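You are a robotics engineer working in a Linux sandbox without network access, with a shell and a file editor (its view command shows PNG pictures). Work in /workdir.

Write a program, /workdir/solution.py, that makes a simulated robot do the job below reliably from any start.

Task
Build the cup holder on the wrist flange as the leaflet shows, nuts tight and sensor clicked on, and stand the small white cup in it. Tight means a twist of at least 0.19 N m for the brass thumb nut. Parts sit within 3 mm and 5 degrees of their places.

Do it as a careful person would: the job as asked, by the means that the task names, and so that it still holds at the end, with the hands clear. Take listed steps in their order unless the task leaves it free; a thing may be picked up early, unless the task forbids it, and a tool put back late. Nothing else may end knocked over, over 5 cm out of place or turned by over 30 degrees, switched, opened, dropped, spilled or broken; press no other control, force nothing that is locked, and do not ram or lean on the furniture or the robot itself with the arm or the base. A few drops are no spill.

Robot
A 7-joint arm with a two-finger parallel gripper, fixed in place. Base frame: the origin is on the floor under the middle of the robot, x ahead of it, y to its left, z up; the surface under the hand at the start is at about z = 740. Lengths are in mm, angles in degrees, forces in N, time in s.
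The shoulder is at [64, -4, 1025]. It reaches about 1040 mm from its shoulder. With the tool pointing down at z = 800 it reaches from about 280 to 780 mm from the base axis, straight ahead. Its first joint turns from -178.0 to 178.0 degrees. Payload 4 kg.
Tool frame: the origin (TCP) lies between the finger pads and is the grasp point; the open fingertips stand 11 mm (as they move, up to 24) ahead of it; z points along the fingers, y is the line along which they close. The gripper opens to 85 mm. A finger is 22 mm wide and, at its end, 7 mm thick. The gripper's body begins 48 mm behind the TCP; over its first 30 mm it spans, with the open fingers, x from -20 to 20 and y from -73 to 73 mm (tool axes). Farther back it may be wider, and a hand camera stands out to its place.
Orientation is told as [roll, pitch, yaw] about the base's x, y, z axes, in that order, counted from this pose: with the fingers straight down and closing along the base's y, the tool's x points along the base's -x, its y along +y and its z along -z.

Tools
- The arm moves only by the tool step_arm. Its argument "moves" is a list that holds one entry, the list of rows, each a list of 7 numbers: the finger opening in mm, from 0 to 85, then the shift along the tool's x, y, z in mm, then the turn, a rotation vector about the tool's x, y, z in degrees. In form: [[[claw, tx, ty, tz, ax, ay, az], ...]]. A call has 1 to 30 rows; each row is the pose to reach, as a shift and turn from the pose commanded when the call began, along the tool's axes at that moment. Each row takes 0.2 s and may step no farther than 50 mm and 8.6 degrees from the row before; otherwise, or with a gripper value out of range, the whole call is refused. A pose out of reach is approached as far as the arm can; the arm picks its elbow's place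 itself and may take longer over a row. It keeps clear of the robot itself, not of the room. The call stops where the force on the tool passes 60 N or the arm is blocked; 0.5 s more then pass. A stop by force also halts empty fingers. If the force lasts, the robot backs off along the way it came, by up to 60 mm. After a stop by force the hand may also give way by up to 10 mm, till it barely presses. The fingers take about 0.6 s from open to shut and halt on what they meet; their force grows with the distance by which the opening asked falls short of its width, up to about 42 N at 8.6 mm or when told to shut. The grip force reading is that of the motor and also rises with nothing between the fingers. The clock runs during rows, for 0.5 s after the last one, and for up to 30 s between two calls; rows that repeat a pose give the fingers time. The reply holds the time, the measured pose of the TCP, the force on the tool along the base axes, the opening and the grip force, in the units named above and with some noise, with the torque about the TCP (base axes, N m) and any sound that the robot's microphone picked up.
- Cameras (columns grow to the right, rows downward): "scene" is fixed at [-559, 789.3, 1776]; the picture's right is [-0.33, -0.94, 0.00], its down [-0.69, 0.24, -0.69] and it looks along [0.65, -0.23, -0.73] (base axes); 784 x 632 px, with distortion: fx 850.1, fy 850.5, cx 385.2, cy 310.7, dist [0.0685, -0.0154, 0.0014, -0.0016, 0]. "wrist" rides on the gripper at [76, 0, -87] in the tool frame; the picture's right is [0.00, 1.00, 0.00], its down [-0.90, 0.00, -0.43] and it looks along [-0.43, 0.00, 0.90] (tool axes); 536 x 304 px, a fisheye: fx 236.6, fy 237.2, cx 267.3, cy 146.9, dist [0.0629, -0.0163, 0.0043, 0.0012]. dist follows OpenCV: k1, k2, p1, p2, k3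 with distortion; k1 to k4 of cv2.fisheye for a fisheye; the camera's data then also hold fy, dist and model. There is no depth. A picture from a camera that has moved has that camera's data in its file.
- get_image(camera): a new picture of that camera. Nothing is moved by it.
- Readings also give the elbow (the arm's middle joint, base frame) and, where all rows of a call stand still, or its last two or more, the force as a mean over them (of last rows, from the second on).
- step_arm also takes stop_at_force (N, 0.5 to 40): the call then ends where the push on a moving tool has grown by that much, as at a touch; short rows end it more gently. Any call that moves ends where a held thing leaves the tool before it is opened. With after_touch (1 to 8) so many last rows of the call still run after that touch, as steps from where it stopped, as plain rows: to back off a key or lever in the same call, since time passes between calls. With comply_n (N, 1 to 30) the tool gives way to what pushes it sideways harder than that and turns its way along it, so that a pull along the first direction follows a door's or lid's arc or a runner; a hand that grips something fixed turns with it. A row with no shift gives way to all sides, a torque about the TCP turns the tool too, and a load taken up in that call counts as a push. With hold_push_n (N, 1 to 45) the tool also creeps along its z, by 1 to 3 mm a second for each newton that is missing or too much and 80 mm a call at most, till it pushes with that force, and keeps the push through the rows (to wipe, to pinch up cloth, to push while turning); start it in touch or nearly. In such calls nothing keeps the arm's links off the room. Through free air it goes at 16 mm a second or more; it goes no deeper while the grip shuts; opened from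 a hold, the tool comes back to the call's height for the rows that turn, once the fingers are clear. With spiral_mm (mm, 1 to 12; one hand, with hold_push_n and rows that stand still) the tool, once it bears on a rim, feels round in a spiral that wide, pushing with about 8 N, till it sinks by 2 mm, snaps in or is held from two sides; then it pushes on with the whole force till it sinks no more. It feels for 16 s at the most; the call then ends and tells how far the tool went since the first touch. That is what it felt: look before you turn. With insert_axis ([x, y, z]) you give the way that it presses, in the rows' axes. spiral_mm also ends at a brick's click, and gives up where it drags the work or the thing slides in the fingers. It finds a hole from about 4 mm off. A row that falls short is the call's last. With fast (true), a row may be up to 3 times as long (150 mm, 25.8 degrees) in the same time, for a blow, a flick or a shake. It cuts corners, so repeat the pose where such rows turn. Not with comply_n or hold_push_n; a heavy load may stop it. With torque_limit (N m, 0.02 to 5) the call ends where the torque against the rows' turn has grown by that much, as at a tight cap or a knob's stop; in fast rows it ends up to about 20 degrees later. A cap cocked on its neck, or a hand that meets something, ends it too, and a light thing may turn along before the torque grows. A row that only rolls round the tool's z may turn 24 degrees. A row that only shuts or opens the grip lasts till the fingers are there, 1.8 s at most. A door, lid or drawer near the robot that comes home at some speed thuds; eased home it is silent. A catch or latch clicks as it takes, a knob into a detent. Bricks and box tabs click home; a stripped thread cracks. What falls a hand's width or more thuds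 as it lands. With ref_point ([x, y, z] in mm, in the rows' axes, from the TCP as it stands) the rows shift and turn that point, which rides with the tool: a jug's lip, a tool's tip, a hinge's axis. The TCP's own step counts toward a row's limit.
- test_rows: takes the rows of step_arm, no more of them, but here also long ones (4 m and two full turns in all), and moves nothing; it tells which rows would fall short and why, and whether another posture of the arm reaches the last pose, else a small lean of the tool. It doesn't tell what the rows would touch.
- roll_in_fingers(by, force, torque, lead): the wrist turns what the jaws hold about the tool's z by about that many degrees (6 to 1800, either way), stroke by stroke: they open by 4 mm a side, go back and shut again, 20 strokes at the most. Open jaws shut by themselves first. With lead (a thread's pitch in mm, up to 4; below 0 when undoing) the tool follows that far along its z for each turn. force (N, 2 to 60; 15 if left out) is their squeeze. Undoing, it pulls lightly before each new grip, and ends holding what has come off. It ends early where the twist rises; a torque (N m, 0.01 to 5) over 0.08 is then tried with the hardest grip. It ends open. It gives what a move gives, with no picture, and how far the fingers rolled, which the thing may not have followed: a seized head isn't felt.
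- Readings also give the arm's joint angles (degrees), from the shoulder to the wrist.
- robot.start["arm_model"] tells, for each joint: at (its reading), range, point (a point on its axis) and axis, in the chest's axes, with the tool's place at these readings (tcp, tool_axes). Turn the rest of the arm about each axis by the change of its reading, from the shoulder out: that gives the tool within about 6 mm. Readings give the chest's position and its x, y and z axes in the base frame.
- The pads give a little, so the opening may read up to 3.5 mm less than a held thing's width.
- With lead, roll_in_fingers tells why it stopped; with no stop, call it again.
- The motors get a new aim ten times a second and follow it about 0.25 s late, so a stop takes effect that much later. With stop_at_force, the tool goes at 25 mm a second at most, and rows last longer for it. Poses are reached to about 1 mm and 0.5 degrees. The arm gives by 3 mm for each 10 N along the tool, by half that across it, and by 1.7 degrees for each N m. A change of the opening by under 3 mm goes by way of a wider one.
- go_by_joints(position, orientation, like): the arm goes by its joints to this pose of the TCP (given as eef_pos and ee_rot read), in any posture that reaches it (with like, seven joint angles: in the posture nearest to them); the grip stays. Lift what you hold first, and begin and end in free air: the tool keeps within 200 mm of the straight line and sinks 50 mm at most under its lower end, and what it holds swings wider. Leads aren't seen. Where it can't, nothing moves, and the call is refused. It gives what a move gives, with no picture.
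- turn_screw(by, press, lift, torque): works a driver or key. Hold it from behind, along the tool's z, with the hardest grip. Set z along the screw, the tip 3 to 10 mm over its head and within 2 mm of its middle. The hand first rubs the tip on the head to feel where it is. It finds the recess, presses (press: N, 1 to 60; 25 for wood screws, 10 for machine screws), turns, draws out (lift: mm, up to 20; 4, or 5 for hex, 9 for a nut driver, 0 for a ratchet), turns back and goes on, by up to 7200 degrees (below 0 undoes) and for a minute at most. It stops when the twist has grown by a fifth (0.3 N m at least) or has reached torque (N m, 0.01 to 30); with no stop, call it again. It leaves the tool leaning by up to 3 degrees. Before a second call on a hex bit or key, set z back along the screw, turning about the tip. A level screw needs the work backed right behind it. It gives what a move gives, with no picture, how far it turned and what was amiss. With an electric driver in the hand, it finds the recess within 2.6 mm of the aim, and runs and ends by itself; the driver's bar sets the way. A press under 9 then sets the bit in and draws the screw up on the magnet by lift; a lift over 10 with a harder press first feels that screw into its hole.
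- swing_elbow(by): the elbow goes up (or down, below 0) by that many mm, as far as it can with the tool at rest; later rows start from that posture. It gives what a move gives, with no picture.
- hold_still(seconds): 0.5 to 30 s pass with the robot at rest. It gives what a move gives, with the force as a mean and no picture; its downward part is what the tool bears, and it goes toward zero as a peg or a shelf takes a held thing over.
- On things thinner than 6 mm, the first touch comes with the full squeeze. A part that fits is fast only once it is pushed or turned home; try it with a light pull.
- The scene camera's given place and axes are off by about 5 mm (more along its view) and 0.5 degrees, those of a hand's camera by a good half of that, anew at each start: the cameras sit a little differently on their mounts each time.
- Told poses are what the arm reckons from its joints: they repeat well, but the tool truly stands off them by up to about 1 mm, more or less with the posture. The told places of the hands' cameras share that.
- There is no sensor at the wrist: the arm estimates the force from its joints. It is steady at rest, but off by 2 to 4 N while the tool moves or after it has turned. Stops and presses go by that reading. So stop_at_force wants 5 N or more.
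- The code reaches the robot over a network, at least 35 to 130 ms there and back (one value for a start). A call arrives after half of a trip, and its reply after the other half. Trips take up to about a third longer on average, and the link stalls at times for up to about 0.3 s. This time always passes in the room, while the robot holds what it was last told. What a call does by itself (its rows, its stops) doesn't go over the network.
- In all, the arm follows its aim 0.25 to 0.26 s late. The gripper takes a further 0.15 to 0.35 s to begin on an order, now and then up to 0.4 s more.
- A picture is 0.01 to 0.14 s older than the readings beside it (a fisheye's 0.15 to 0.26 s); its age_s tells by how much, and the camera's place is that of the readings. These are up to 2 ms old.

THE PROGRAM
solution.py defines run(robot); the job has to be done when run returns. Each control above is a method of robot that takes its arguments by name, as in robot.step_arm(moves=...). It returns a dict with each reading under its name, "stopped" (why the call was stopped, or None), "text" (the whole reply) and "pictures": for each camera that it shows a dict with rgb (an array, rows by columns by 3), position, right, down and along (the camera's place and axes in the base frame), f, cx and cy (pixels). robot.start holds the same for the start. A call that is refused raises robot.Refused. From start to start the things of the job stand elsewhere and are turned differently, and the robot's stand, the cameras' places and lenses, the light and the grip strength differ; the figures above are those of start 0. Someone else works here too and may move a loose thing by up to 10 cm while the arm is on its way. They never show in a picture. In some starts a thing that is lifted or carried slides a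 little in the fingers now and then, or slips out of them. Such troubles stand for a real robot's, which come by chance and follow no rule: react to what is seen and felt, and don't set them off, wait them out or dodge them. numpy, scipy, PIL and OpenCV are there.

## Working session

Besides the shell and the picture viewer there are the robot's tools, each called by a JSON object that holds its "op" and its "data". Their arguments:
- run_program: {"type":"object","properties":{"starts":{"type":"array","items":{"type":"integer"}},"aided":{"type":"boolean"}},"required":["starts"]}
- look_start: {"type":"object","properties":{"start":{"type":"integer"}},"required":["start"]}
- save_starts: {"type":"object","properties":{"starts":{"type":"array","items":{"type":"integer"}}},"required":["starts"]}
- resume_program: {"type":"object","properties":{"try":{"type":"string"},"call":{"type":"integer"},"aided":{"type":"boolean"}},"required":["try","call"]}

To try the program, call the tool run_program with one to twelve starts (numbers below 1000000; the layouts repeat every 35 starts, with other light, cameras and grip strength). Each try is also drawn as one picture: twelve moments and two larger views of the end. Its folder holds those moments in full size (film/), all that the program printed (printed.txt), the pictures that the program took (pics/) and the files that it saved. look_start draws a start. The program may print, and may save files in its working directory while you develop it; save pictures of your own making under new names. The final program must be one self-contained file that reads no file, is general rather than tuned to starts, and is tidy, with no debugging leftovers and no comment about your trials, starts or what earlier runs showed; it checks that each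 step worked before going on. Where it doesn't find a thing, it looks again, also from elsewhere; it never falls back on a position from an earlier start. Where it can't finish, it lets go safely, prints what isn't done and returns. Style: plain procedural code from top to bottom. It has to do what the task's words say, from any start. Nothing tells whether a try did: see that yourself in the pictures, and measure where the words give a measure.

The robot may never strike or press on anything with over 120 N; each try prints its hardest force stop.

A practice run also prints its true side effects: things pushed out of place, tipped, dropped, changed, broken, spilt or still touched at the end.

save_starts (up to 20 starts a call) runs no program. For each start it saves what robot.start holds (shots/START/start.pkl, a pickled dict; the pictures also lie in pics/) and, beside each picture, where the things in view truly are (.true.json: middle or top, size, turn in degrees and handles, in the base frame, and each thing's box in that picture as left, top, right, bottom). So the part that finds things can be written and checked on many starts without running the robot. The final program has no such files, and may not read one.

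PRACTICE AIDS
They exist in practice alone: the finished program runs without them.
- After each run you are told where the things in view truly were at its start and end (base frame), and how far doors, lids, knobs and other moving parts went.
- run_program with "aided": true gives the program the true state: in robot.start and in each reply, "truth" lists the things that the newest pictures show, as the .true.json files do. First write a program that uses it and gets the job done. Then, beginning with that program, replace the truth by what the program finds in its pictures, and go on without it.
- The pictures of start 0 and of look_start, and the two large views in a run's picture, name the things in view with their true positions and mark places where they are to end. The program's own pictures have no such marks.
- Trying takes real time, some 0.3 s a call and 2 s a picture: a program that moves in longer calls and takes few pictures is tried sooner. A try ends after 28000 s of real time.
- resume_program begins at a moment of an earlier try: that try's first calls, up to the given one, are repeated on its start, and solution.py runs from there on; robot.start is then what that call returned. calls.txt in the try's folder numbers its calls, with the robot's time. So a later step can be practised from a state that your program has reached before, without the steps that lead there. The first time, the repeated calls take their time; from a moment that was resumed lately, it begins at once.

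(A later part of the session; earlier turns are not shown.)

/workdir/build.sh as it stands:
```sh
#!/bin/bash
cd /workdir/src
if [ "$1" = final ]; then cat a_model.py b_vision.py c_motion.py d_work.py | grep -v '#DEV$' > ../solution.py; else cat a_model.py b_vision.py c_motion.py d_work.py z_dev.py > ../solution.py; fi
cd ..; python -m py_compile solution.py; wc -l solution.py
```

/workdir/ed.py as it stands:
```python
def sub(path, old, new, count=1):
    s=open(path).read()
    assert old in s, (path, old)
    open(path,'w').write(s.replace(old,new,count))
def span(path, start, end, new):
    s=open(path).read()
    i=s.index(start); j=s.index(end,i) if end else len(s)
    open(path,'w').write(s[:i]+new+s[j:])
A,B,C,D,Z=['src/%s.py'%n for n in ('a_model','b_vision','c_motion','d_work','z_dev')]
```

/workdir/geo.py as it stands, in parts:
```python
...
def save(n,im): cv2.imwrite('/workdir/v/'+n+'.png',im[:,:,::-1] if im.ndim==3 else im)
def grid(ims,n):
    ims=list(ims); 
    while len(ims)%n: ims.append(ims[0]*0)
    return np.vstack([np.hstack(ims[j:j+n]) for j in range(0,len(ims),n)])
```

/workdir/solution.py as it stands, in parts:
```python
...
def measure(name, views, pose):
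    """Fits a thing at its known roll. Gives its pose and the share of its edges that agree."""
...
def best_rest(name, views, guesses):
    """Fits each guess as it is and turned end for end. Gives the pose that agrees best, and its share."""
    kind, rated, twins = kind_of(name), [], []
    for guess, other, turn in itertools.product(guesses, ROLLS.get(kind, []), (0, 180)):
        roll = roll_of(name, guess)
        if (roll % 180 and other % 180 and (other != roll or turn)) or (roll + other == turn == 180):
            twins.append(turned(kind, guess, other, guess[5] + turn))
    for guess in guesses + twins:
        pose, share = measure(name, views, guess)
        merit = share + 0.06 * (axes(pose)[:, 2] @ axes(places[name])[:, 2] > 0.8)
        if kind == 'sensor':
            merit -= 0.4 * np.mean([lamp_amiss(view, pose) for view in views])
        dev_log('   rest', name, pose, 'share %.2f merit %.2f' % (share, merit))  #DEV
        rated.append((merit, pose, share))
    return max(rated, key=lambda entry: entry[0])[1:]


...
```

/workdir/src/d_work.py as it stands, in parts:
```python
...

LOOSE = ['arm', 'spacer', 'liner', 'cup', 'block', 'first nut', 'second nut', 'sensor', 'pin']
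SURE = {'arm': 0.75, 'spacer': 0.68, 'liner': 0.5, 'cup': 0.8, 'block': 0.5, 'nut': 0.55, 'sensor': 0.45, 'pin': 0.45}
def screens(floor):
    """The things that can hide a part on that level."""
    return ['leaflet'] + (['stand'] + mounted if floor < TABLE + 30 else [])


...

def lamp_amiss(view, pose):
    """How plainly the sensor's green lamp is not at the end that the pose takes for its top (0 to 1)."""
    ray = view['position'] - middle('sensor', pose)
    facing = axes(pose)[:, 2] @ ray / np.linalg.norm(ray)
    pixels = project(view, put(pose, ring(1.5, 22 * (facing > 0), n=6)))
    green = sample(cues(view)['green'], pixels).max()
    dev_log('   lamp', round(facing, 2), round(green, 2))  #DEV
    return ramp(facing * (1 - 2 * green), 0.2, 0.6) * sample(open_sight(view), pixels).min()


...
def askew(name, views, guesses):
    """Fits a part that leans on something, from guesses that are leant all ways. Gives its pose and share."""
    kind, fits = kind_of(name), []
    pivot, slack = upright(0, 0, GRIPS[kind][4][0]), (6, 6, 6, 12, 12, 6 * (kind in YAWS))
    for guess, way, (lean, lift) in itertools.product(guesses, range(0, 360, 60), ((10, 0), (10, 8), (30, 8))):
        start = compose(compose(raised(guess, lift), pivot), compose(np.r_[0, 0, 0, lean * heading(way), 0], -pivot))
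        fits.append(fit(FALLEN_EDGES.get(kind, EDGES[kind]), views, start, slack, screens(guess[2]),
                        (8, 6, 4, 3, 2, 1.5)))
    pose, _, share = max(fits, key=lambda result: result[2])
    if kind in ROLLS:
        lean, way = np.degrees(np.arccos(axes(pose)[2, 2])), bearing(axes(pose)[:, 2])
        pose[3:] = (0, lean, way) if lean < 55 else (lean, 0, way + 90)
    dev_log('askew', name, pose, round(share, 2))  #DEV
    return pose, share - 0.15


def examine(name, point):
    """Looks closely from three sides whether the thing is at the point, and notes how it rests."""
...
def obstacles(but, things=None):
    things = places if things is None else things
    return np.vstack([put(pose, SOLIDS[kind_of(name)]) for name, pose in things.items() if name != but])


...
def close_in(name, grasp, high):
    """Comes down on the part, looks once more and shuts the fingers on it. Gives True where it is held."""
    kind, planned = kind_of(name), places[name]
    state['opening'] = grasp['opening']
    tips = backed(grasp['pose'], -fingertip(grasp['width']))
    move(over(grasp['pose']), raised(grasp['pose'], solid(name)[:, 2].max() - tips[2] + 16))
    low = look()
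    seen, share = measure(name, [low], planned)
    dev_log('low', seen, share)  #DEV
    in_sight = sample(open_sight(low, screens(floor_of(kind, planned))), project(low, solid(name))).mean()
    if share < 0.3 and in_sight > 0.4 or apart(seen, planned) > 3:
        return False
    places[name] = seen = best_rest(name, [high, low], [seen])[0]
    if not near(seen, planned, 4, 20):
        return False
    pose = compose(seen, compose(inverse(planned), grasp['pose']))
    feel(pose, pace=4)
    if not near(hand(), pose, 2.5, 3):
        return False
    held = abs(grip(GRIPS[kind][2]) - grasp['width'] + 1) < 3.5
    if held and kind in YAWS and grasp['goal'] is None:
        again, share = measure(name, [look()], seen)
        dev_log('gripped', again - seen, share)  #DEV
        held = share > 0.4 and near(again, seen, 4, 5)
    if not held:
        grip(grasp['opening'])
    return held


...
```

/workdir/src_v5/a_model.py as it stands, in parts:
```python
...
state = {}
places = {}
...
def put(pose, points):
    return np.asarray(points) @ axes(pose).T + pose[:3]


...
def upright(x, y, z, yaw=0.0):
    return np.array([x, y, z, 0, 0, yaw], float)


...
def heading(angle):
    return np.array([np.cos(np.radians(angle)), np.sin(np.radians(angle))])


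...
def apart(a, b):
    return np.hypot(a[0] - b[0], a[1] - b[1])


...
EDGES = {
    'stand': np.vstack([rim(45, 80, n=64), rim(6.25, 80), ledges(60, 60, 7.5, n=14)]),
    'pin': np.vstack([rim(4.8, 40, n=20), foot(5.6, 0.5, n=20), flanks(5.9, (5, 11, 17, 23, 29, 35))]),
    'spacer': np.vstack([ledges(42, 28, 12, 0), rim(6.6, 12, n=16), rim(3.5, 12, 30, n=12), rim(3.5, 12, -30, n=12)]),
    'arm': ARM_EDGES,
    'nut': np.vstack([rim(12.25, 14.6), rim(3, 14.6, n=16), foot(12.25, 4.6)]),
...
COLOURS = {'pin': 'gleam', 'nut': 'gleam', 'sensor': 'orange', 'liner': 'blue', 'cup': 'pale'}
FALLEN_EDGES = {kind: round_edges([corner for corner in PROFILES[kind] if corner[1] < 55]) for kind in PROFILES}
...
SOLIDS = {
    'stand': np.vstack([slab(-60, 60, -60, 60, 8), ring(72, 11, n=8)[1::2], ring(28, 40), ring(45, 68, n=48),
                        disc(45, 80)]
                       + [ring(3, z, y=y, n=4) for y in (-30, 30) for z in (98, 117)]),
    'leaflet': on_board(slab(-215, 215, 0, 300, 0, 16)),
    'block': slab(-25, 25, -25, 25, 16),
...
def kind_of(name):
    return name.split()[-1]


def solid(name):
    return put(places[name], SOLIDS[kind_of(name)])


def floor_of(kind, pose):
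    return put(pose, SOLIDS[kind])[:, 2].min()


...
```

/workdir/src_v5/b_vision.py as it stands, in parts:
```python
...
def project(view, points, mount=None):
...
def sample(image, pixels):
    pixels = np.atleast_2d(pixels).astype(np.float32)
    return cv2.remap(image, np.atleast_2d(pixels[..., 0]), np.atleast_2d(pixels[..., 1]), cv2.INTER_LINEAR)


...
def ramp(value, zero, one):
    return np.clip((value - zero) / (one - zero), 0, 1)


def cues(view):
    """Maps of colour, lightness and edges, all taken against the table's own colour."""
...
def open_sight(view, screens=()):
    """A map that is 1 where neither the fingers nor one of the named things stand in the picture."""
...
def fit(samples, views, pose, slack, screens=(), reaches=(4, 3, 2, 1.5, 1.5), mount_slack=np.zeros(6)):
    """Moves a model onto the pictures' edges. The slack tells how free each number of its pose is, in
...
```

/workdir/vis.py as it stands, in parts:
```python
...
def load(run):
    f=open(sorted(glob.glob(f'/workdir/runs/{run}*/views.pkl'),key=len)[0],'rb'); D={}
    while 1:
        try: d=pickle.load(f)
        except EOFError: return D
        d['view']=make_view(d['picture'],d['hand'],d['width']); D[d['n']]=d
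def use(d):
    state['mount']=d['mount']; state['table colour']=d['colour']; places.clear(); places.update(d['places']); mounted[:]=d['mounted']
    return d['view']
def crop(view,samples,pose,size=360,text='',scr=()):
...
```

```bash
cd /workdir && python - <<'E'
from ed import *
sub(D,"""def lamp_amiss(view, pose):""","""def in_sight(kind, view, pose):
    \"\"\"The share of a thing at that pose that nothing hides in the picture.\"\"\"
    return sample(open_sight(view, screens(floor_of(kind, pose))), project(view, put(pose, SOLIDS[kind]))).mean()


def lamp_amiss(view, pose):""")
sub(D,"""    in_sight = sample(open_sight(low, screens(floor_of(kind, planned))), project(low, solid(name))).mean()
    if share < 0.3 and in_sight > 0.4 or apart(seen, planned) > 3:""","""    if share < 0.3 and in_sight(kind, low, planned) > 0.4 or apart(seen, planned) > 3:""")
sub(D,"""        fits.append(fit(FALLEN_EDGES.get(kind, EDGES[kind]), views, start, slack, screens(guess[2]),
                        (8, 6, 4, 3, 2, 1.5)))
    pose, _, share = max(fits, key=lambda result: result[2])
""","""        pose, _, share = fit(FALLEN_EDGES.get(kind, EDGES[kind]), views, start, slack, screens(guess[2]),
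                             (8, 6, 4, 3, 2, 1.5))
        fits.append((pose, share * ramp(np.mean([in_sight(kind, view, pose) for view in views]), 0.2, 0.6)))
    pose, share = max(fits, key=lambda fitted: fitted[1])
""")
E
./build.sh; (python t43.py 025_start16 025_start13 025_start4 025_start5 025_start19 025_start8 > /tmp/a.txt 2>&1 &) ; time python t43.py 025_start12 025_start0 025_start1 025_start101 025_start14 025_start7; sleep 20; cat /tmp/a.txt
```

```text
1408 solution.py
ok  start12 19 pin true ([429, 455, 840], 0, 1) got ([428.2, 455.7, 840.7], 0) | [0.08, 0.09, 0.09, 0.33, 1.44, 0.51] [0 z820 0.78] [0 z818 0.23] [] 1s
none start12 29 spacer true ([360, 529, 755], 170, 105) got None | [0.19, 0.36, 0.31] [0 z820 0.31] [0 z823 0.29] [] 1s
none start12 35 spacer true ([360, 529, 755], 170, 41) got None | [0.6, 0.35, 0.39]  [] 0s
none start12 54 spacer true ([360, 529, 755], 170, 25) got None | [0.56, 0.4, 0.51]  [] 0s
ok  start0 18 pin true ([261, 557, 760], 0, 1) got ([261.5, 557.0, 760.0], 0) | [1.61, 0.63] [0 z740 0.83] [] 0s
ok  start0 41 nut true ([396, 481, 857], 0, 0) got ([396.0, 481.0, 857.9], 0) | [0.0, 0.11, 0.31, 0.24, 0.63, 1.05] [0 z850 0.98] [0 z840 0.43] [] 1s
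none start0 47 sensor true None got None | [0.0, 0.0, 0.0, 0.0, 0.04, 0.05] [0 z842 0.20] [0 z849 0.16] [] 0s
none start0 63 sensor true None got None | [0.0, 0.0]  [] 0s
ok  start0 68 sensor true ([281, 412, 748], 90, 10) got ([281.8, 412.3, 748.0], 90) | [2.2, 1.53] [90 z748 0.71] [90 z748 0.70] [] 1s
ok  start0 73 sensor true ([261, 420, 751], 0, 1) got ([260.9, 419.5, 750.8], 0) | [2.0, 1.27] [0 z740 0.95] [90 z748 0.42] [] 1s
ok  start0 82 liner true ([481, 440, 850], 41, 1) got ([481.0, 440.4, 850.2], 42) | [0.0, 0.0, 0.0, 0.0, 1.13, 1.28] [0 z822 0.33] [0 z831 0.27] ['askew 0.80'] 9s
none start0 91 cup true ([502, 449, 891], 0, 1) got None | [0.2, 0.3, 0.32, 0.71, 0.86, 1.0] [81 z767 0.36] [0 z832 0.30] ['askew 0.37'] 14s
none start0 97 cup true ([502, 449, 891], 0, 58) got None | [0.32, 0.33]  [] 0s
none start0 100 cup true None got None | [0.09, 0.27, 0.35, 0.72, 0.94, 1.02] [131 z805 0.31] [131 z805 0.26] ['askew 0.34'] 14s
none start0 103 cup true None got None | [0.09, 0.41, 0.47, 0.74, 1.0, 1.0] [81 z767 0.30] [81 z863 0.27] ['askew 0.32'] 10s
ok  start0 116 cup true ([508, 189, 766], 81, 41) got ([508.9, 187.5, 766.2], 81) | [0.82, 1.43] [81 z759 0.63] [131 z797 0.41] [] 2s
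ok  start1 19 spacer true ([165, 565, 746], 0, 2) got ([165.5, 565.4, 746.0], 0) | [1.25] [0 z740 0.88] [] 0s
none start1 42 nut true ([332, 488, 851], 0, 55) got None | [0.0, 0.01, 0.39, 0.4, 0.53, 0.46] [0 z845 0.24] [0 z849 0.17] [] 0s
none start1 58 nut true ([332, 488, 851], 0, 86) got None | [0.0, 0.0, 0.0, 0.01, 1.4, 1.07] [0 z842 0.25] [180 z858 0.29] ['askew 0.36'] 4s
none start1 61 nut true ([332, 488, 851], 0, 40) got None | [0.0, 0.09, 0.27, 0.32, 0.28, 0.4]  [] 0s
none start1 70 nut true ([332, 488, 851], 0, 59) got None | [0.0, 0.0, 0.0, 0.03, 0.56, 0.45] [0 z843 0.21] [0 z847 0.19] [] 0s
ok  start101 17 nut true ([701, 73, 747], 0, 1) got ([701.0, 74.5, 747.3], 0) | [1.8, 1.47, 0.44, 0.6, 1.25, 1.07] [0 z740 0.98] [90 z752 0.34] [] 1s
none start101 44 nut true ([686, 205, 851], 0, 62) got None | [0.0, 0.0, 0.01, 0.01, 0.18, 0.44] [0 z844 0.25] [0 z850 0.14] [] 0s
ok  start101 50 nut true ([495, 198, 753], 90, 3) got ([495.4, 198.5, 752.2], 90) | [1.79, 1.53] [90 z752 0.68] [90 z752 0.55] [] 1s
ok  start101 61 nut true ([538, 240, 753], 90, 26) got ([537.6, 240.8, 752.2], 90) | [1.76, 1.52] [90 z752 0.70] [90 z752 0.44] [] 1s
ok  start101 66 nut true ([546, 273, 747], 0, 0) got ([546.0, 274.3, 747.3], 0) | [1.75, 1.47] [0 z740 0.97] [90 z752 0.35] [] 1s
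none start101 78 sensor true ([775, 247, 748], 90, 106) got None | [0.0, 0.0, 0.0, 0.0, 0.76, 0.48] [0 z852 0.18] [0 z843 0.16] ['askew 0.29'] 6s
ok  start101 84 sensor true ([775, 247, 748], 90, 68) got ([774.3, 247.9, 748.0], 90) | [0.32, 1.27, 0.0, 0.0, 0.03, 0.02] [90 z748 0.74] [90 z748 0.72] [] 1s
ok  start101 89 sensor true ([577, 319, 748], 90, 13) got ([577.1, 320.0, 748.0], 90) | [2.18, 1.53] [90 z748 0.58] [90 z748 0.46] ['askew 0.69'] 6s
ok  start101 94 sensor true ([562, 324, 751], 0, 1) got ([562.1, 325.0, 750.8], 0) | [2.04, 1.23] [0 z740 0.98] [90 z748 0.43] [] 1s
ok  start101 111 cup true ([731, 120, 870], 0, 6) got ([730.8, 120.3, 870.2], 0) | [0.43, 0.68, 0.5, 0.8, 0.49, 0.87] [0 z829 0.86] [0 z829 0.86] [] 5s
none start14 20 spacer true ([97, 628, 746], 0, 100) got None | [0.4]  [] 0s
ok  start14 26 spacer true ([97, 628, 746], 0, 4) got ([97.5, 627.3, 746.0], 0) | [1.38] [0 z740 0.89] [] 0s
none start14 47 nut true ([368, 523, 851], 0, 86) got None | [0.0, 0.14, 0.73, 0.55, 0.82, 0.69] [180 z762 0.32] [0 z748 0.26] ['askew 0.43'] 6s
none start14 53 nut true ([368, 523, 851], 0, 87) got None | [0.0, 0.1, 0.83, 0.49, 0.99, 0.75] [0 z846 0.24] [0 z844 0.24] ['askew 0.35'] 6s
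none start14 56 nut true ([368, 523, 851], 0, 84) got None | [0.0, 0.14, 1.21, 1.06, 0.84, 0.67] [90 z760 0.25] [90 z760 0.25] ['askew 0.26'] 4s
none start14 69 nut true ([368, 523, 851], 0, 54) got None | [0.0, 0.18, 0.94, 0.64, 0.09, 0.44] [0 z748 0.33] [180 z762 0.31] ['askew 0.42'] 4s
none start14 78 nut true ([368, 523, 851], 0, 39) got None | [0.0, 0.02, 0.75, 0.55, 0.44, 0.5] [180 z762 0.35] [0 z748 0.25] ['askew 0.47'] 4s
ok  start7 18 pin true ([403, 431, 826], 90, 14) got ([403.3, 431.6, 826.0], 90) | [0.0, 0.45, 0.0, 0.74, 0.75, 1.37] [90 z826 0.75] [90 z826 0.74] [] 2s
ok  start7 23 pin true ([276, 366, 746], 90, 20) got ([276.3, 366.0, 746.0], 90) | [1.14, 1.45] [90 z746 0.76] [90 z746 0.76] [] 1s
ok  start7 28 pin true ([276, 372, 760], 0, 1) got ([275.7, 372.0, 760.0], 0) | [1.71, 0.52] [0 z740 0.93] [] 0s
none start7 38 spacer true None got None | [0.24, 0.39, 0.69] [0 z818 0.29] [0 z822 0.27] [] 0s
ok  start7 44 spacer true ([319, 533, 746], 180, 3) got ([318.3, 533.4, 746.0], 0) | [1.26] [0 z740 0.97] [] 0s
none start7 59 arm true ([382, 503, 800], 43, 101) got None | [0.21, 0.34, 0.36] [0 z833 0.27] [0 z833 0.26] [] 0s
ok  start16 36 nut true ([313, 424, 851], 0, 1) got ([312.5, 423.9, 852.3], 0) | [0.01, 0.1, 1.57, 1.13, 1.6, 1.19] [0 z844 0.96] [0 z748 0.33] [] 1s
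ok  start16 45 sensor true ([358, 407, 852], 90, 19) got ([356.9, 406.9, 852.0], 90) | [0.0, 0.0, 0.0, 0.0, 1.85, 1.47] [90 z852 0.65] [90 z852 0.66] [] 1s
ok  start16 50 sensor true ([511, 403, 751], 0, 1) got ([511.0, 403.2, 750.8], 0) | [1.94, 1.25] [0 z740 0.95] [90 z748 0.41] [] 1s
ok  start16 59 liner true ([405, 353, 852], 0, 2) got ([404.8, 353.6, 852.2], 0) | [0.18, 0.75, 0.46, 0.83, 1.21, 1.11] [78 z774 0.37] [0 z840 0.27] ['askew 0.71'] 10s
none start16 68 cup true None got None | [0.14, 0.36, 0.36, 0.79, 0.88, 0.93] [81 z767 0.33] [0 z845 0.19] ['askew 0.43'] 14s
ok  start16 74 cup true ([603, 428, 766], 81, 29) got ([601.2, 428.7, 766.2], 81) | [0.92, 1.16] [81 z759 0.65] [131 z797 0.32] [] 2s
ok  start16 79 cup true ([545, 335, 781], 0, 1) got ([544.9, 335.5, 780.5], 0) | [1.97, 0.77] [0 z740 0.98] [131 z797 0.42] [] 2s
ok  start13 38 nut true ([325, 481, 857], 0, 1) got ([325.2, 481.3, 858.0], 0) | [0.0, 0.13, 0.89, 0.8, 0.83, 1.05] [0 z850 0.97] [0 z840 0.42] [] 1s
ok  start13 44 sensor true ([373, 484, 855], 0, 1) got ([372.7, 484.6, 856.0], 0) | [0.0, 0.0, 0.0, 0.0, 1.78, 1.21] [0 z845 0.85] [90 z852 0.43] [] 1s
ok  start13 53 liner true ([412, 439, 847], 18, 3) got ([412.0, 439.7, 847.7], 18) | [0.0, 0.01, 0.0, 0.0, 1.22, 1.12] [0 z841 0.35] [0 z835 0.34] ['askew 0.78'] 9s
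BAD start13 62 cup true ([394, 439, 891], 0, 1) got ([302.7, 503.2, 774.2], 81) | [0.18, 0.45, 0.55, 0.73, 0.76, 0.91] [81 z767 0.56] [131 z805 0.55] ['askew 0.37'] 13s
none start13 68 cup true ([394, 439, 891], 0, 30) got None | [0.21, 0.69, 0.57, 0.86, 0.7, 0.78] [0 z830 0.27] [0 z845 0.24] ['askew 0.38'] 13s
none start13 71 cup true ([304, 359, 771], 131, 32) got None | [0.97, 1.07, 0.37, 0.5, 1.01, 1.08] [131 z797 0.32] [81 z759 0.32] ['askew 0.45'] 11s
none start13 74 cup true None got None | [0.06, 0.63, 0.6, 0.98, 0.7, 0.68] [81 z767 0.35] [131 z805 0.23] ['askew 0.24'] 9s
none start13 87 cup true None got None | [-0.02, 0.59, 0.4, 0.71, 0.74, 0.82] [0 z844 0.20] [131 z805 0.24] ['askew 0.36'] 10s
ok  start4 27 arm true ([182, 638, 750], 0, 49) got ([181.9, 638.1, 750.0], 0) | [1.54] [0 z740 0.90] [] 0s
none start4 41 nut true ([403, 559, 851], 0, 82) got None | [0.0, 0.09, 1.61, 1.15, 1.15, 0.99] [90 z760 0.35] [0 z748 0.26] ['askew 0.24'] 6s
none start4 47 nut true ([403, 559, 851], 0, 91) got None | [0.0, 0.16, 1.53, 1.06, 0.91, 0.87] [0 z844 0.25] [0 z748 0.25] ['askew 0.38'] 7s
BAD start4 50 nut true ([403, 559, 851], 0, 83) got ([364.0, 472.8, 760.2], 90) | [0.0, 0.16, 1.62, 1.05, 1.4, 0.92] [90 z760 0.56] [90 z760 0.52] ['askew 0.31'] 6s
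none start4 53 nut true ([403, 559, 851], 0, 101) got None | [0.0, 0.05, 1.46, 0.92, 0.66, 0.51] [0 z845 0.26] [90 z760 0.20] ['askew 0.39'] 6s
none start4 59 nut true None got None | [0.35, 0.34]  [] 0s
ok  start5 25 arm true ([93, 633, 750], 0, 50) got ([94.6, 633.6, 750.0], 0) | [1.58] [0 z740 0.86] [] 0s
real	1m51.211s
user	1m47.186s
sys	0m2.283s
```

```bash
cd /workdir && cat > t55.py <<'E'
from vis import *
def test(run,n,name,pose):
    D=load(run); views=[use(D[k]) for k in (n-2,n-1,n)]; k=kind_of(name)
    state.update(shoulder=np.array([64.,-4,1025]),held=None,aim=D[n]['hand'])
    S.views_round=lambda *a:views
    point=np.mean([D[k]['hand'][:2]+30*heading(D[k]['hand'][5]) for k in (n-2,n-1,n)],axis=0)
    places.setdefault(name,upright(*point,740))
    ok=S.examine(name,upright(*point,740)); p=places[name]
    pts=put(p,SOLIDS[k])
    print(run,n,ok,p,'sight',[round(float(in_sight(k,v,p)),2) for v in views],'cue',[round(float(sample(cues(v)[COLOURS[k]],project(v,pts)).mean()),2) for v in views],'gap',cKDTree(obstacles(name)).query(pts)[0].min())
    return [crop(v,FALLEN_EDGES.get(k,EDGES[k]),p,300) for v in views]
ims=test('025_start13',62,'cup',0)+test('025_start4',50,'second nut',0)+test('025_start13',71,'cup',0)
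test('025_start101',50,'second nut',0);test('025_start101',61,'second nut',0);test('025_start101',84,'sensor',0);test('025_start16',74,'cup',0);test('025_start0',116,'cup',0);test('025_start7',18,'pin',0);test('025_start7',23,'pin',0)
geo.save('fp',geo.grid(ims,3))
E
python t55.py; grep -n "def save" -A4 geo.py
```

```text
025_start13 62 True [ 325.89  470.64  767.86   81.      0.   -144.52] sight [0.38, 0.0, 0.0] cue [0.72, 0.72, 0.86] gap 0.8377061941764977
025_start4 50 True [358.63 467.95 760.25  90.     0.   132.15] sight [1.0, 0.0, 0.25] cue [0.34, 0.33, 0.28] gap 1.0902106639667815
025_start13 71 False [394.7 439.6 740.    0.    0.    0. ] sight [0.45, 0.0, 0.38] cue [0.12, 0.25, 0.18] gap 1.7814737967519685
025_start101 50 True [ 499.99  192.8   752.25   90.      0.   -141.08] sight [1.0, 1.0, 1.0] cue [0.77, 0.71, 0.77] gap 14.803187568663702
025_start101 61 True [535.47 233.83 752.25  90.     0.   162.93] sight [1.0, 1.0, 1.0] cue [0.72, 0.72, 0.77] gap 57.60320597122198
025_start101 84 True [763.57 246.99 748.    90.     0.    94.8 ] sight [1.0, 1.0, 1.0] cue [0.89, 0.91, 0.92] gap 48.85703237357568
025_start16 74 True [640.08 437.99 759.86  81.     0.   -76.58] sight [0.99, 0.99, 0.94] cue [0.6, 0.53, 0.67] gap 3.844291978823255
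025_start0 116 True [490.85 223.16 759.86  81.     0.    26.8 ] sight [1.0, 1.0, 1.0] cue [0.71, 0.66, 0.79] gap 181.5831622863411
025_start7 18 True [423.34 431.68 826.    90.     0.   -89.85] sight [1.0, 1.0, 1.0] cue [0.64, 0.72, 0.62] gap 1.0146427314167001
025_start7 23 True [ 293.18  355.18  746.     90.      0.   -122.66] sight [1.0, 1.0, 1.0] cue [0.7, 0.68, 0.7] gap 62.73797182721079
40:def save(n,im): cv2.imwrite('/workdir/v/'+n+'.png',im[:,:,::-1] if im.ndim==3 else im)
41-def grid(ims,n):
42-    ims=list(ims); 
43-    while len(ims)%n: ims.append(ims[0]*0)
44-    return np.vstack([np.hstack(ims[j:j+n]) for j in range(0,len(ims),n)])
```

```bash
cd /workdir && python - <<'E'
from ed import *
sub(D,"""def in_sight(kind, view, pose):
    \"\"\"The share of a thing at that pose that nothing hides in the picture.\"\"\"
    return sample(open_sight(view, screens(floor_of(kind, pose))), project(view, put(pose, SOLIDS[kind]))).mean()
""","""def in_sight(kind, views, pose):
    \"\"\"How much of a thing at that pose the pictures show, from 0 for next to nothing to 1 for enough.\"\"\"
    points, hiding = put(pose, SOLIDS[kind]), screens(floor_of(kind, pose))
    return ramp(np.mean([sample(open_sight(view, hiding), project(view, points)) for view in views]), 0.1, 0.6)
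""")
sub(D,"in_sight(kind, low, planned) > 0.4 or","in_sight(kind, [low], planned) > 0.6 or")
sub(D,"share * ramp(np.mean([in_sight(kind, view, pose) for view in views]), 0.2, 0.6)))","share * in_sight(kind, views, pose)))")
sub(D,"""        pose, share = measure(name, views, guess)
        merit""","""        pose, share = measure(name, views, guess)
        share *= in_sight(kind, views, pose)
        merit""")
E
./build.sh; (python t43.py 025_start16 025_start13 025_start4 025_start5 025_start19 025_start8 > /tmp/a.txt 2>&1 &) ; time python t43.py 025_start12 025_start0 025_start1 025_start101 025_start14 025_start7 > /tmp/b.txt; sleep 30; cat /tmp/a.txt /tmp/b.txt | cut -c1-4 | sort | uniq -c; grep -h BAD /tmp/a.txt /tmp/b.txt; grep -h -E "^none" /tmp/a.txt /tmp/b.txt | cut -c1-100; ./build.sh final; awk 'length>120' solution.py; grep -n -i "dev" solution.py; python -m pyflakes solution.py 2>&1 | head
```

```text
1410 solution.py
     36 none
     32 ok  
none start16 68 cup true None got None | [0.14, 0.36, 0.36, 0.79, 0.88, 0.93] [81 z767 0.31] [0 z845
none start13 62 cup true ([394, 439, 891], 0, 1) got None | [0.18, 0.45, 0.55, 0.73, 0.76, 0.91] [0 
none start13 68 cup true ([394, 439, 891], 0, 30) got None | [0.21, 0.69, 0.57, 0.86, 0.7, 0.78] [0 
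none start13 71 cup true ([304, 359, 771], 131, 32) got None | [0.97, 1.07, 0.37, 0.5, 1.01, 1.08] [
none start13 74 cup true None got None | [0.06, 0.63, 0.6, 0.98, 0.7, 0.68] [81 z767 0.18] [131 z805
none start13 87 cup true None got None | [-0.02, 0.59, 0.4, 0.71, 0.74, 0.82] [0 z844 0.20] [81 z863
none start4 41 nut true ([403, 559, 851], 0, 82) got None | [0.0, 0.09, 1.61, 1.15, 1.15, 0.99] [0 z
none start4 47 nut true ([403, 559, 851], 0, 91) got None | [0.0, 0.16, 1.53, 1.06, 0.91, 0.87] [0 z
none start4 50 nut true ([403, 559, 851], 0, 83) got None | [0.0, 0.16, 1.62, 1.05, 1.4, 0.92] [90 z
none start4 53 nut true ([403, 559, 851], 0, 101) got None | [0.0, 0.05, 1.46, 0.92, 0.66, 0.51] [0 
none start4 59 nut true None got None | [0.35, 0.34]  [] 0s
none start5 39 nut true ([403, 488, 851], 0, 82) got None | [0.0, 0.09, 0.95, 0.67, 0.58, 0.48] [0 z
none start5 45 nut true ([403, 488, 851], 0, 95) got None | [0.0, 0.05, 1.16, 0.88, 1.18, 0.92] [90 
none start12 29 spacer true ([360, 529, 755], 170, 105) got None | [0.19, 0.36, 0.31] [0 z820 0.31] 
none start12 35 spacer true ([360, 529, 755], 170, 41) got None | [0.6, 0.35, 0.39]  [] 0s
none start12 54 spacer true ([360, 529, 755], 170, 25) got None | [0.56, 0.4, 0.51]  [] 0s
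none start0 47 sensor true None got None | [0.0, 0.0, 0.0, 0.0, 0.04, 0.05] [0 z842 0.20] [0 z849 0.
none start0 63 sensor true None got None | [0.0, 0.0]  [] 0s
none start0 91 cup true ([502, 449, 891], 0, 1) got None | [0.2, 0.3, 0.32, 0.71, 0.86, 1.0] [81 z76
none start0 97 cup true ([502, 449, 891], 0, 58) got None | [0.32, 0.33]  [] 0s
none start0 100 cup true None got None | [0.09, 0.27, 0.35, 0.72, 0.94, 1.02] [131 z805 0.29] [131 z
none start0 103 cup true None got None | [0.09, 0.41, 0.47, 0.74, 1.0, 1.0] [81 z863 0.27] [0 z845 0
none start1 42 nut true ([332, 488, 851], 0, 55) got None | [0.0, 0.01, 0.39, 0.4, 0.53, 0.46] [0 z8
none start1 58 nut true ([332, 488, 851], 0, 86) got None | [0.0, 0.0, 0.0, 0.01, 1.4, 1.07] [0 z842
none start1 61 nut true ([332, 488, 851], 0, 40) got None | [0.0, 0.09, 0.27, 0.32, 0.28, 0.4]  [] 0
none start1 70 nut true ([332, 488, 851], 0, 59) got None | [0.0, 0.0, 0.0, 0.03, 0.56, 0.45] [0 z84
none start101 44 nut true ([686, 205, 851], 0, 62) got None | [0.0, 0.0, 0.01, 0.01, 0.18, 0.44] [0 
none start101 78 sensor true ([775, 247, 748], 90, 106) got None | [0.0, 0.0, 0.0, 0.0, 0.76, 0.48] 
none start14 20 spacer true ([97, 628, 746], 0, 100) got None | [0.4]  [] 0s
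none start14 47 nut true ([368, 523, 851], 0, 86) got None | [0.0, 0.14, 0.73, 0.55, 0.82, 0.69] [18
none start14 53 nut true ([368, 523, 851], 0, 87) got None | [0.0, 0.1, 0.83, 0.49, 0.99, 0.75] [0 z
none start14 56 nut true ([368, 523, 851], 0, 84) got None | [0.0, 0.14, 1.21, 1.06, 0.84, 0.67] [0 
none start14 69 nut true ([368, 523, 851], 0, 54) got None | [0.0, 0.18, 0.94, 0.64, 0.09, 0.44] [0 
none start14 78 nut true ([368, 523, 851], 0, 39) got None | [0.0, 0.02, 0.75, 0.55, 0.44, 0.5] [180
none start7 38 spacer true None got None | [0.24, 0.39, 0.69] [0 z818 0.29] [0 z822 0.27] [] 0s
none start7 59 arm true ([382, 503, 800], 43, 101) got None | [0.21, 0.34, 0.36] [0 z833 0.27] [0 z8
1335 solution.py
python3.13: No module named pyflakes
real	2m4.250s
user	1m59.577s
sys	0m3.043s
```

{"op": "run_program", "data": {"starts": [103,104,111,115,123,125,126,128,129,130,131,135], "aided": false}}

```text
start 103: the program ran to its end; ended at 787 s after 327 calls; force stops 0; side effects: none; picture: runs/026_start103/film.png
truly, at the start (base frame, mm): brass centring pin middle [232.0, 325.0, 760.0], turned -126.0 degrees; black spacer plate middle [41.0, 620.0, 746.0], turned 115.0 degrees; beige ring arm middle [178.0, 729.0, 750.0], turned 81.0 degrees; blue ring liner middle [564.0, 357.0, 752.0], turned 83.0 degrees; small white vanilla cup middle [416.0, 598.0, 781.0], turned -33.0 degrees; brass thumb nut middle [475.0, 270.0, 747.0], turned -5.0 degrees; brass thumb nut middle [467.0, 409.0, 747.0], turned 92.0 degrees; orange cup sensor middle [490.0, 179.0, 751.0], turned 8.0 degrees; steel pin block middle [120.0, 502.0, 748.0], turned -45.0 degrees
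truly, at the end (base frame, mm): brass centring pin middle [347.0, 502.0, 828.0], turned -141.0 degrees; black spacer plate middle [346.0, 502.0, 826.0], turned 135.0 degrees; beige ring arm middle [382.0, 466.0, 842.0], turned -45.0 degrees; blue ring liner middle [412.0, 437.0, 838.0], turned 173.0 degrees; small white vanilla cup middle [412.0, 438.0, 870.0], turned 42.0 degrees; brass thumb nut middle [325.0, 481.0, 851.0], turned -23.0 degrees; brass thumb nut middle [368.0, 523.0, 851.0], turned 135.0 degrees; orange cup sensor middle [378.0, 470.0, 856.0], turned 128.0 degrees; leaflet middle [572.0, 694.0, 873.0], turned -50.0 degrees; steel pin block middle [120.0, 502.0, 748.0], turned -45.0 degrees
The cup holder is built and the cup stands in it.

start 104: the program ran to its end; ended at 847 s after 354 calls; force stops 0; side effects: none; picture: runs/026_start104/film.png
truly, at the start (base frame, mm): brass centring pin middle [191.0, 588.0, 760.0], turned 10.0 degrees; black spacer plate middle [312.0, 607.0, 746.0], turned -174.0 degrees; beige ring arm middle [305.0, 769.0, 750.0], turned 49.0 degrees; blue ring liner middle [332.0, 376.0, 752.0], turned -148.0 degrees; small white vanilla cup middle [480.0, 335.0, 781.0], turned -150.0 degrees; brass thumb nut middle [342.0, 473.0, 747.0], turned -3.0 degrees; brass thumb nut middle [198.0, 664.0, 747.0], turned 124.0 degrees; orange cup sensor middle [516.0, 502.0, 751.0], turned 20.0 degrees; steel pin block middle [226.0, 537.0, 748.0], turned -45.0 degrees
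truly, at the end (base frame, mm): brass centring pin middle [452.0, 537.0, 828.0], turned -14.0 degrees; black spacer plate middle [452.0, 538.0, 826.0], turned 135.0 degrees; beige ring arm middle [487.0, 503.0, 842.0], turned -45.0 degrees; blue ring liner middle [516.0, 473.0, 838.0], turned -74.0 degrees; small white vanilla cup middle [517.0, 473.0, 870.0], turned -60.0 degrees; brass thumb nut middle [474.0, 559.0, 851.0], turned -54.0 degrees; brass thumb nut middle [431.0, 516.0, 851.0], turned 55.0 degrees; orange cup sensor middle [483.0, 507.0, 856.0], turned 170.0 degrees; leaflet middle [603.0, 616.0, 873.0], turned -42.0 degrees; steel pin block middle [226.0, 537.0, 748.0], turned -45.0 degrees
Trying again: the cup has shifted in the fingers
The cup holder is built and the cup stands in it.

start 111: the program ran to its end; ended at 759 s after 286 calls; force stops 0; side effects: none; picture: runs/026_start111/film.png
truly, at the start (base frame, mm): brass centring pin middle [188.0, 516.0, 760.0], turned 142.0 degrees; black spacer plate middle [79.0, 626.0, 746.0], turned 82.0 degrees; beige ring arm middle [302.0, 752.0, 750.0], turned -103.0 degrees; blue ring liner middle [449.0, 278.0, 752.0], turned 84.0 degrees; small white vanilla cup middle [624.0, 382.0, 781.0], turned 94.0 degrees; brass thumb nut middle [358.0, 259.0, 747.0], turned 58.0 degrees; brass thumb nut middle [462.0, 98.0, 747.0], turned -44.0 degrees; orange cup sensor middle [322.0, 555.0, 751.0], turned 33.0 degrees; steel pin block middle [156.0, 467.0, 748.0], turned -45.0 degrees
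truly, at the end (base frame, mm): brass centring pin middle [381.0, 467.0, 828.0], turned 112.0 degrees; black spacer plate middle [382.0, 467.0, 826.0], turned 135.0 degrees; beige ring arm middle [416.0, 432.0, 842.0], turned -45.0 degrees; blue ring liner middle [446.0, 402.0, 838.0], turned 174.0 degrees; small white vanilla cup middle [446.0, 401.0, 870.0], turned -164.0 degrees; brass thumb nut middle [403.0, 488.0, 851.0], turned 34.0 degrees; brass thumb nut middle [361.0, 445.0, 851.0], turned -39.0 degrees; orange cup sensor middle [413.0, 435.0, 856.0], turned 78.0 degrees; leaflet middle [638.0, 641.0, 873.0], turned -42.0 degrees; steel pin block middle [156.0, 467.0, 748.0], turned -45.0 degrees
Trying again: the cup slipped out of the fingers
The cup holder is built and the cup stands in it.

start 115: the program ran to its end; ended at 733 s after 280 calls; force stops 0; side effects: none; picture: runs/026_start115/film.png
truly, at the start (base frame, mm): brass centring pin middle [69.0, 537.0, 760.0], turned -143.0 degrees; black spacer plate middle [212.0, 545.0, 746.0], turned 159.0 degrees; beige ring arm middle [108.0, 803.0, 750.0], turned -137.0 degrees; blue ring liner middle [462.0, 413.0, 752.0], turned -155.0 degrees; small white vanilla cup middle [587.0, 425.0, 781.0], turned -137.0 degrees; brass thumb nut middle [331.0, 354.0, 747.0], turned 133.0 degrees; brass thumb nut middle [-7.0, 666.0, 747.0], turned 24.0 degrees; orange cup sensor middle [267.0, 501.0, 751.0], turned 19.0 degrees
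truly, at the end (base frame, mm): brass centring pin middle [347.0, 573.0, 828.0], turned 172.0 degrees; black spacer plate middle [346.0, 573.0, 826.0], turned 135.0 degrees; beige ring arm middle [381.0, 538.0, 842.0], turned -45.0 degrees; blue ring liner middle [411.0, 509.0, 838.0], turned -95.0 degrees; small white vanilla cup middle [411.0, 508.0, 870.0], turned -47.0 degrees; brass thumb nut middle [325.0, 552.0, 851.0], turned 104.0 degrees; brass thumb nut middle [368.0, 594.0, 851.0], turned -63.0 degrees; orange cup sensor middle [377.0, 542.0, 856.0], turned 79.0 degrees; leaflet middle [617.0, 675.0, 873.0], turned -44.0 degrees; steel pin block middle [120.0, 573.0, 748.0], turned -45.0 degrees
The cup holder is built and the cup stands in it.

start 123: the program ran to its end; ended at 788 s after 318 calls; force stops 0; side effects: none; picture: runs/026_start123/film.png
truly, at the start (base frame, mm): brass centring pin middle [173.0, 642.0, 760.0], turned 73.0 degrees; black spacer plate middle [51.0, 665.0, 746.0], turned -169.0 degrees; beige ring arm middle [284.0, 584.0, 750.0], turned 156.0 degrees; blue ring liner middle [447.0, 230.0, 752.0], turned -158.0 degrees; small white vanilla cup middle [464.0, 372.0, 781.0], turned -117.0 degrees; brass thumb nut middle [131.0, 609.0, 747.0], turned 57.0 degrees; brass thumb nut middle [550.0, 192.0, 747.0], turned -33.0 degrees; orange cup sensor middle [575.0, 348.0, 751.0], turned 146.0 degrees
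truly, at the end (base frame, mm): brass centring pin middle [381.0, 467.0, 828.0], turned 34.0 degrees; black spacer plate middle [381.0, 467.0, 826.0], turned 135.0 degrees; beige ring arm middle [417.0, 432.0, 842.0], turned -45.0 degrees; blue ring liner middle [446.0, 402.0, 838.0], turned -83.0 degrees; small white vanilla cup middle [447.0, 402.0, 870.0], turned -19.0 degrees; brass thumb nut middle [403.0, 488.0, 851.0], turned -20.0 degrees; brass thumb nut middle [361.0, 445.0, 851.0], turned -51.0 degrees; orange cup sensor middle [413.0, 436.0, 856.0], turned -87.0 degrees; leaflet middle [547.0, 662.0, 873.0], turned -43.0 degrees; steel pin block middle [156.0, 467.0, 748.0], turned -45.0 degrees
The cup holder is built and the cup stands in it.

start 125: the program ran to its end; ended at 751 s after 291 calls; force stops 0; side effects: none; picture: runs/026_start125/film.png
truly, at the start (base frame, mm): brass centring pin middle [393.0, 643.0, 760.0], turned -180.0 degrees; black spacer plate middle [237.0, 573.0, 746.0], turned 174.0 degrees; beige ring arm middle [155.0, 819.0, 750.0], turned -156.0 degrees; blue ring liner middle [324.0, 380.0, 752.0], turned -160.0 degrees; small white vanilla cup middle [458.0, 166.0, 781.0], turned 37.0 degrees; brass thumb nut middle [91.0, 563.0, 747.0], turned -92.0 degrees; brass thumb nut middle [503.0, 418.0, 747.0], turned 75.0 degrees; orange cup sensor middle [496.0, 235.0, 751.0], turned 74.0 degrees; steel pin block middle [120.0, 502.0, 748.0], turned -45.0 degrees
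truly, at the end (base frame, mm): brass centring pin middle [347.0, 502.0, 828.0], turned -104.0 degrees; black spacer plate middle [346.0, 502.0, 826.0], turned 135.0 degrees; beige ring arm middle [382.0, 467.0, 842.0], turned -45.0 degrees; blue ring liner middle [411.0, 437.0, 838.0], turned -55.0 degrees; small white vanilla cup middle [410.0, 437.0, 870.0], turned 142.0 degrees; brass thumb nut middle [325.0, 481.0, 851.0], turned -170.0 degrees; brass thumb nut middle [368.0, 523.0, 851.0], turned 58.0 degrees; orange cup sensor middle [378.0, 471.0, 856.0], turned 179.0 degrees; leaflet middle [647.0, 573.0, 873.0], turned -47.0 degrees; steel pin block middle [120.0, 502.0, 748.0], turned -45.0 degrees
Left out a view: the arm did not get through (stopped in row 6: the arm was blocked (arm near the robot's body); the commanded pose is now the measured one)
The cup holder is built and the cup stands in it.

start 126: the program ran to its end; ended at 852 s after 358 calls; force stops 0; side effects: none; picture: runs/026_start126/film.png
truly, at the start (base frame, mm): brass centring pin middle [183.0, 616.0, 760.0], turned -118.0 degrees; black spacer plate middle [-5.0, 694.0, 746.0], turned -94.0 degrees; beige ring arm middle [108.0, 850.0, 750.0], turned 41.0 degrees; blue ring liner middle [478.0, 352.0, 752.0], turned -141.0 degrees; small white vanilla cup middle [285.0, 375.0, 781.0], turned -28.0 degrees; brass thumb nut middle [223.0, 673.0, 747.0], turned -172.0 degrees; brass thumb nut middle [237.0, 571.0, 747.0], turned -89.0 degrees; orange cup sensor middle [450.0, 231.0, 751.0], turned 37.0 degrees; steel pin block middle [85.0, 608.0, 748.0], turned -45.0 degrees
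truly, at the end (base frame, mm): brass centring pin middle [311.0, 608.0, 828.0], turned -150.0 degrees; black spacer plate middle [311.0, 607.0, 826.0], turned -45.0 degrees; beige ring arm middle [346.0, 573.0, 842.0], turned -45.0 degrees; blue ring liner middle [377.0, 543.0, 838.0], turned -52.0 degrees; small white vanilla cup middle [376.0, 543.0, 870.0], turned 47.0 degrees; brass thumb nut middle [290.0, 587.0, 851.0], turned 90.0 degrees; brass thumb nut middle [332.0, 629.0, 851.0], turned -118.0 degrees; orange cup sensor middle [343.0, 577.0, 856.0], turned 143.0 degrees; leaflet middle [543.0, 678.0, 873.0], turned -43.0 degrees; steel pin block middle [85.0, 608.0, 748.0], turned -45.0 degrees
Trying again: the pin does not go onto its seat
Trying again: the arm slipped out of the fingers
Trying again: the arm slipped out of the fingers
The cup holder is built and the cup stands in it.

start 128: the program ran to its end; ended at 742 s after 280 calls; force stops 0; side effects: none; picture: runs/026_start128/film.png
truly, at the start (base frame, mm): brass centring pin middle [238.0, 492.0, 760.0], turned 99.0 degrees; black spacer plate middle [23.0, 654.0, 746.0], turned 103.0 degrees; beige ring arm middle [288.0, 724.0, 750.0], turned -140.0 degrees; blue ring liner middle [359.0, 343.0, 752.0], turned -68.0 degrees; small white vanilla cup middle [374.0, 212.0, 781.0], turned 132.0 degrees; brass thumb nut middle [470.0, 372.0, 747.0], turned 67.0 degrees; brass thumb nut middle [546.0, 380.0, 747.0], turned 74.0 degrees; orange cup sensor middle [285.0, 593.0, 751.0], turned 66.0 degrees; leaflet middle [625.0, 501.0, 873.0], turned -45.0 degrees; steel pin block middle [156.0, 467.0, 748.0], turned -45.0 degrees
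truly, at the end (base frame, mm): brass centring pin middle [382.0, 467.0, 828.0], turned 69.0 degrees; black spacer plate middle [382.0, 467.0, 826.0], turned 135.0 degrees; beige ring arm middle [417.0, 432.0, 842.0], turned -45.0 degrees; blue ring liner middle [446.0, 402.0, 838.0], turned 37.0 degrees; small white vanilla cup middle [447.0, 401.0, 870.0], turned -138.0 degrees; brass thumb nut middle [403.0, 488.0, 851.0], turned 29.0 degrees; brass thumb nut middle [361.0, 445.0, 851.0], turned 73.0 degrees; orange cup sensor middle [413.0, 436.0, 856.0], turned 141.0 degrees; leaflet middle [625.0, 501.0, 873.0], turned -45.0 degrees; steel pin block middle [156.0, 467.0, 748.0], turned -45.0 degrees
The cup holder is built and the cup stands in it.

start 129: the program ran to its end; ended at 882 s after 369 calls; force stops 0; side effects: none; picture: runs/026_start129/film.png
truly, at the start (base frame, mm): brass centring pin middle [223.0, 783.0, 760.0], turned 62.0 degrees; black spacer plate middle [-29.0, 780.0, 746.0], turned 128.0 degrees; beige ring arm middle [221.0, 602.0, 750.0], turned -131.0 degrees; blue ring liner middle [153.0, 420.0, 752.0], turned 19.0 degrees; small white vanilla cup middle [319.0, 258.0, 781.0], turned -158.0 degrees; brass thumb nut middle [99.0, 601.0, 747.0], turned 155.0 degrees; brass thumb nut middle [380.0, 338.0, 747.0], turned 102.0 degrees; orange cup sensor middle [483.0, 408.0, 751.0], turned 29.0 degrees; steel pin block middle [50.0, 502.0, 748.0], turned -45.0 degrees
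truly, at the end (base frame, mm): brass centring pin middle [276.0, 502.0, 828.0], turned -9.0 degrees; black spacer plate middle [276.0, 502.0, 826.0], turned 135.0 degrees; beige ring arm middle [311.0, 467.0, 842.0], turned -45.0 degrees; blue ring liner middle [342.0, 437.0, 838.0], turned 79.0 degrees; small white vanilla cup middle [341.0, 438.0, 870.0], turned -67.0 degrees; brass thumb nut middle [297.0, 523.0, 851.0], turned 79.0 degrees; brass thumb nut middle [255.0, 481.0, 851.0], turned 54.0 degrees; orange cup sensor middle [307.0, 471.0, 856.0], turned 119.0 degrees; leaflet middle [548.0, 640.0, 873.0], turned -46.0 degrees; steel pin block middle [50.0, 502.0, 748.0], turned -45.0 degrees
The cup holder is built and the cup stands in it.

start 130: the program ran to its end; ended at 927 s after 408 calls; force stops 0; side effects: none; picture: runs/026_start130/film.png
truly, at the start (base frame, mm): brass centring pin middle [211.0, 314.0, 760.0], turned 144.0 degrees; black spacer plate middle [131.0, 718.0, 746.0], turned -54.0 degrees; beige ring arm middle [315.0, 595.0, 750.0], turned 70.0 degrees; blue ring liner middle [333.0, 220.0, 752.0], turned -90.0 degrees; small white vanilla cup middle [424.0, 311.0, 781.0], turned 118.0 degrees; brass thumb nut middle [-1.0, 582.0, 747.0], turned -73.0 degrees; brass thumb nut middle [555.0, 414.0, 747.0], turned 6.0 degrees; orange cup sensor middle [566.0, 201.0, 751.0], turned -84.0 degrees
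truly, at the end (base frame, mm): brass centring pin middle [347.0, 432.0, 828.0], turned 129.0 degrees; black spacer plate middle [347.0, 432.0, 826.0], turned -45.0 degrees; beige ring arm middle [382.0, 396.0, 842.0], turned -45.0 degrees; blue ring liner middle [413.0, 366.0, 838.0], turned 0.0 degrees; small white vanilla cup middle [411.0, 366.0, 870.0], turned -125.0 degrees; brass thumb nut middle [325.0, 410.0, 851.0], turned -141.0 degrees; brass thumb nut middle [368.0, 453.0, 851.0], turned -1.0 degrees; orange cup sensor middle [378.0, 400.0, 856.0], turned 35.0 degrees; leaflet middle [605.0, 610.0, 873.0], turned -46.0 degrees; steel pin block middle [120.0, 431.0, 748.0], turned -45.0 degrees
Trying again: the cup does not go onto its seat
The cup holder is built and the cup stands in it.

start 131: the program ran to its end; ended at 938 s after 357 calls; force stops 0; side effects: none; picture: runs/026_start131/film.png
truly, at the start (base frame, mm): brass centring pin middle [386.0, 195.0, 760.0], turned 72.0 degrees; black spacer plate middle [14.0, 541.0, 746.0], turned 172.0 degrees; beige ring arm middle [259.0, 740.0, 750.0], turned 67.0 degrees; blue ring liner middle [261.0, 288.0, 752.0], turned -118.0 degrees; small white vanilla cup middle [565.0, 204.0, 781.0], turned -77.0 degrees; brass thumb nut middle [480.0, 382.0, 747.0], turned -50.0 degrees; brass thumb nut middle [513.0, 273.0, 747.0], turned 111.0 degrees; orange cup sensor middle [448.0, 74.0, 751.0], turned 63.0 degrees
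truly, at the end (base frame, mm): brass centring pin middle [382.0, 396.0, 828.0], turned 87.0 degrees; black spacer plate middle [382.0, 397.0, 826.0], turned 135.0 degrees; beige ring arm middle [417.0, 362.0, 842.0], turned -45.0 degrees; blue ring liner middle [447.0, 332.0, 838.0], turned -39.0 degrees; small white vanilla cup middle [447.0, 331.0, 870.0], turned 28.0 degrees; brass thumb nut middle [403.0, 417.0, 851.0], turned 7.0 degrees; brass thumb nut middle [361.0, 375.0, 851.0], turned 148.0 degrees; orange cup sensor middle [413.0, 366.0, 856.0], turned -162.0 degrees; leaflet middle [575.0, 545.0, 873.0], turned -45.0 degrees; steel pin block middle [156.0, 396.0, 748.0], turned -45.0 degrees
The cup holder is built and the cup stands in it.

start 135: the program ran to its end; ended at 851 s after 343 calls; force stops 0; side effects: none; picture: runs/026_start135/film.png
truly, at the start (base frame, mm): brass centring pin middle [229.0, 798.0, 760.0], turned 72.0 degrees; black spacer plate middle [146.0, 518.0, 746.0], turned 8.0 degrees; beige ring arm middle [334.0, 574.0, 750.0], turned 144.0 degrees; blue ring liner middle [640.0, 200.0, 752.0], turned -134.0 degrees; small white vanilla cup middle [754.0, 217.0, 781.0], turned -120.0 degrees; brass thumb nut middle [415.0, 226.0, 747.0], turned 68.0 degrees; brass thumb nut middle [512.0, 175.0, 747.0], turned -127.0 degrees; orange cup sensor middle [519.0, 370.0, 751.0], turned -10.0 degrees; steel pin block middle [191.0, 431.0, 748.0], turned -45.0 degrees
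truly, at the end (base frame, mm): brass centring pin middle [417.0, 432.0, 828.0], turned -32.0 degrees; black spacer plate middle [417.0, 432.0, 826.0], turned -45.0 degrees; beige ring arm middle [452.0, 397.0, 842.0], turned -45.0 degrees; blue ring liner middle [482.0, 367.0, 838.0], turned -13.0 degrees; small white vanilla cup middle [483.0, 367.0, 870.0], turned 3.0 degrees; brass thumb nut middle [438.0, 453.0, 851.0], turned 54.0 degrees; brass thumb nut middle [396.0, 410.0, 851.0], turned -121.0 degrees; orange cup sensor middle [448.0, 401.0, 856.0], turned 115.0 degrees; leaflet middle [636.0, 636.0, 873.0], turned -45.0 degrees; steel pin block middle [191.0, 431.0, 748.0], turned -45.0 degrees
The cup holder is built and the cup stands in it.
```

```bash
cd /workdir && ls runs/026_start125 && head -30 runs/026_start125/calls.txt | cut -c1-250 && cat runs/026_start125/printed.txt; cp solution.py final_026.py; cp -r src src_v6
```

```text
calls.txt
film
film.png
pics
printed.txt
solution.py
1 2.4 s go_by_joints
2 3.5 s hold_still
3 3.5 s get_image
4 3.5 s test_rows
5 5.9 s step_arm
6 6.9 s hold_still
7 7.0 s get_image
8 7.0 s test_rows
9 9.3 s step_arm
10 10.4 s hold_still
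11 10.4 s get_image
12 10.5 s test_rows
13 12.0 s step_arm
14 12.0 s test_rows
15 15.8 s step_arm
16 16.8 s hold_still
17 16.9 s get_image
18 16.9 s test_rows
19 19.2 s step_arm
20 20.3 s hold_still
21 20.3 s get_image
22 20.4 s test_rows
23 22.7 s step_arm
24 23.7 s hold_still
25 23.8 s get_image
26 24.2 s test_rows
27 27.5 s step_arm
28 28.6 s hold_still
29 28.6 s get_image
30 28.7 s test_rows
Left out a view: the arm did not get through (stopped in row 6: the arm was blocked (arm near the robot's body); the commanded pose is now the measured one)
The cup holder is built and the cup stands in it.
```

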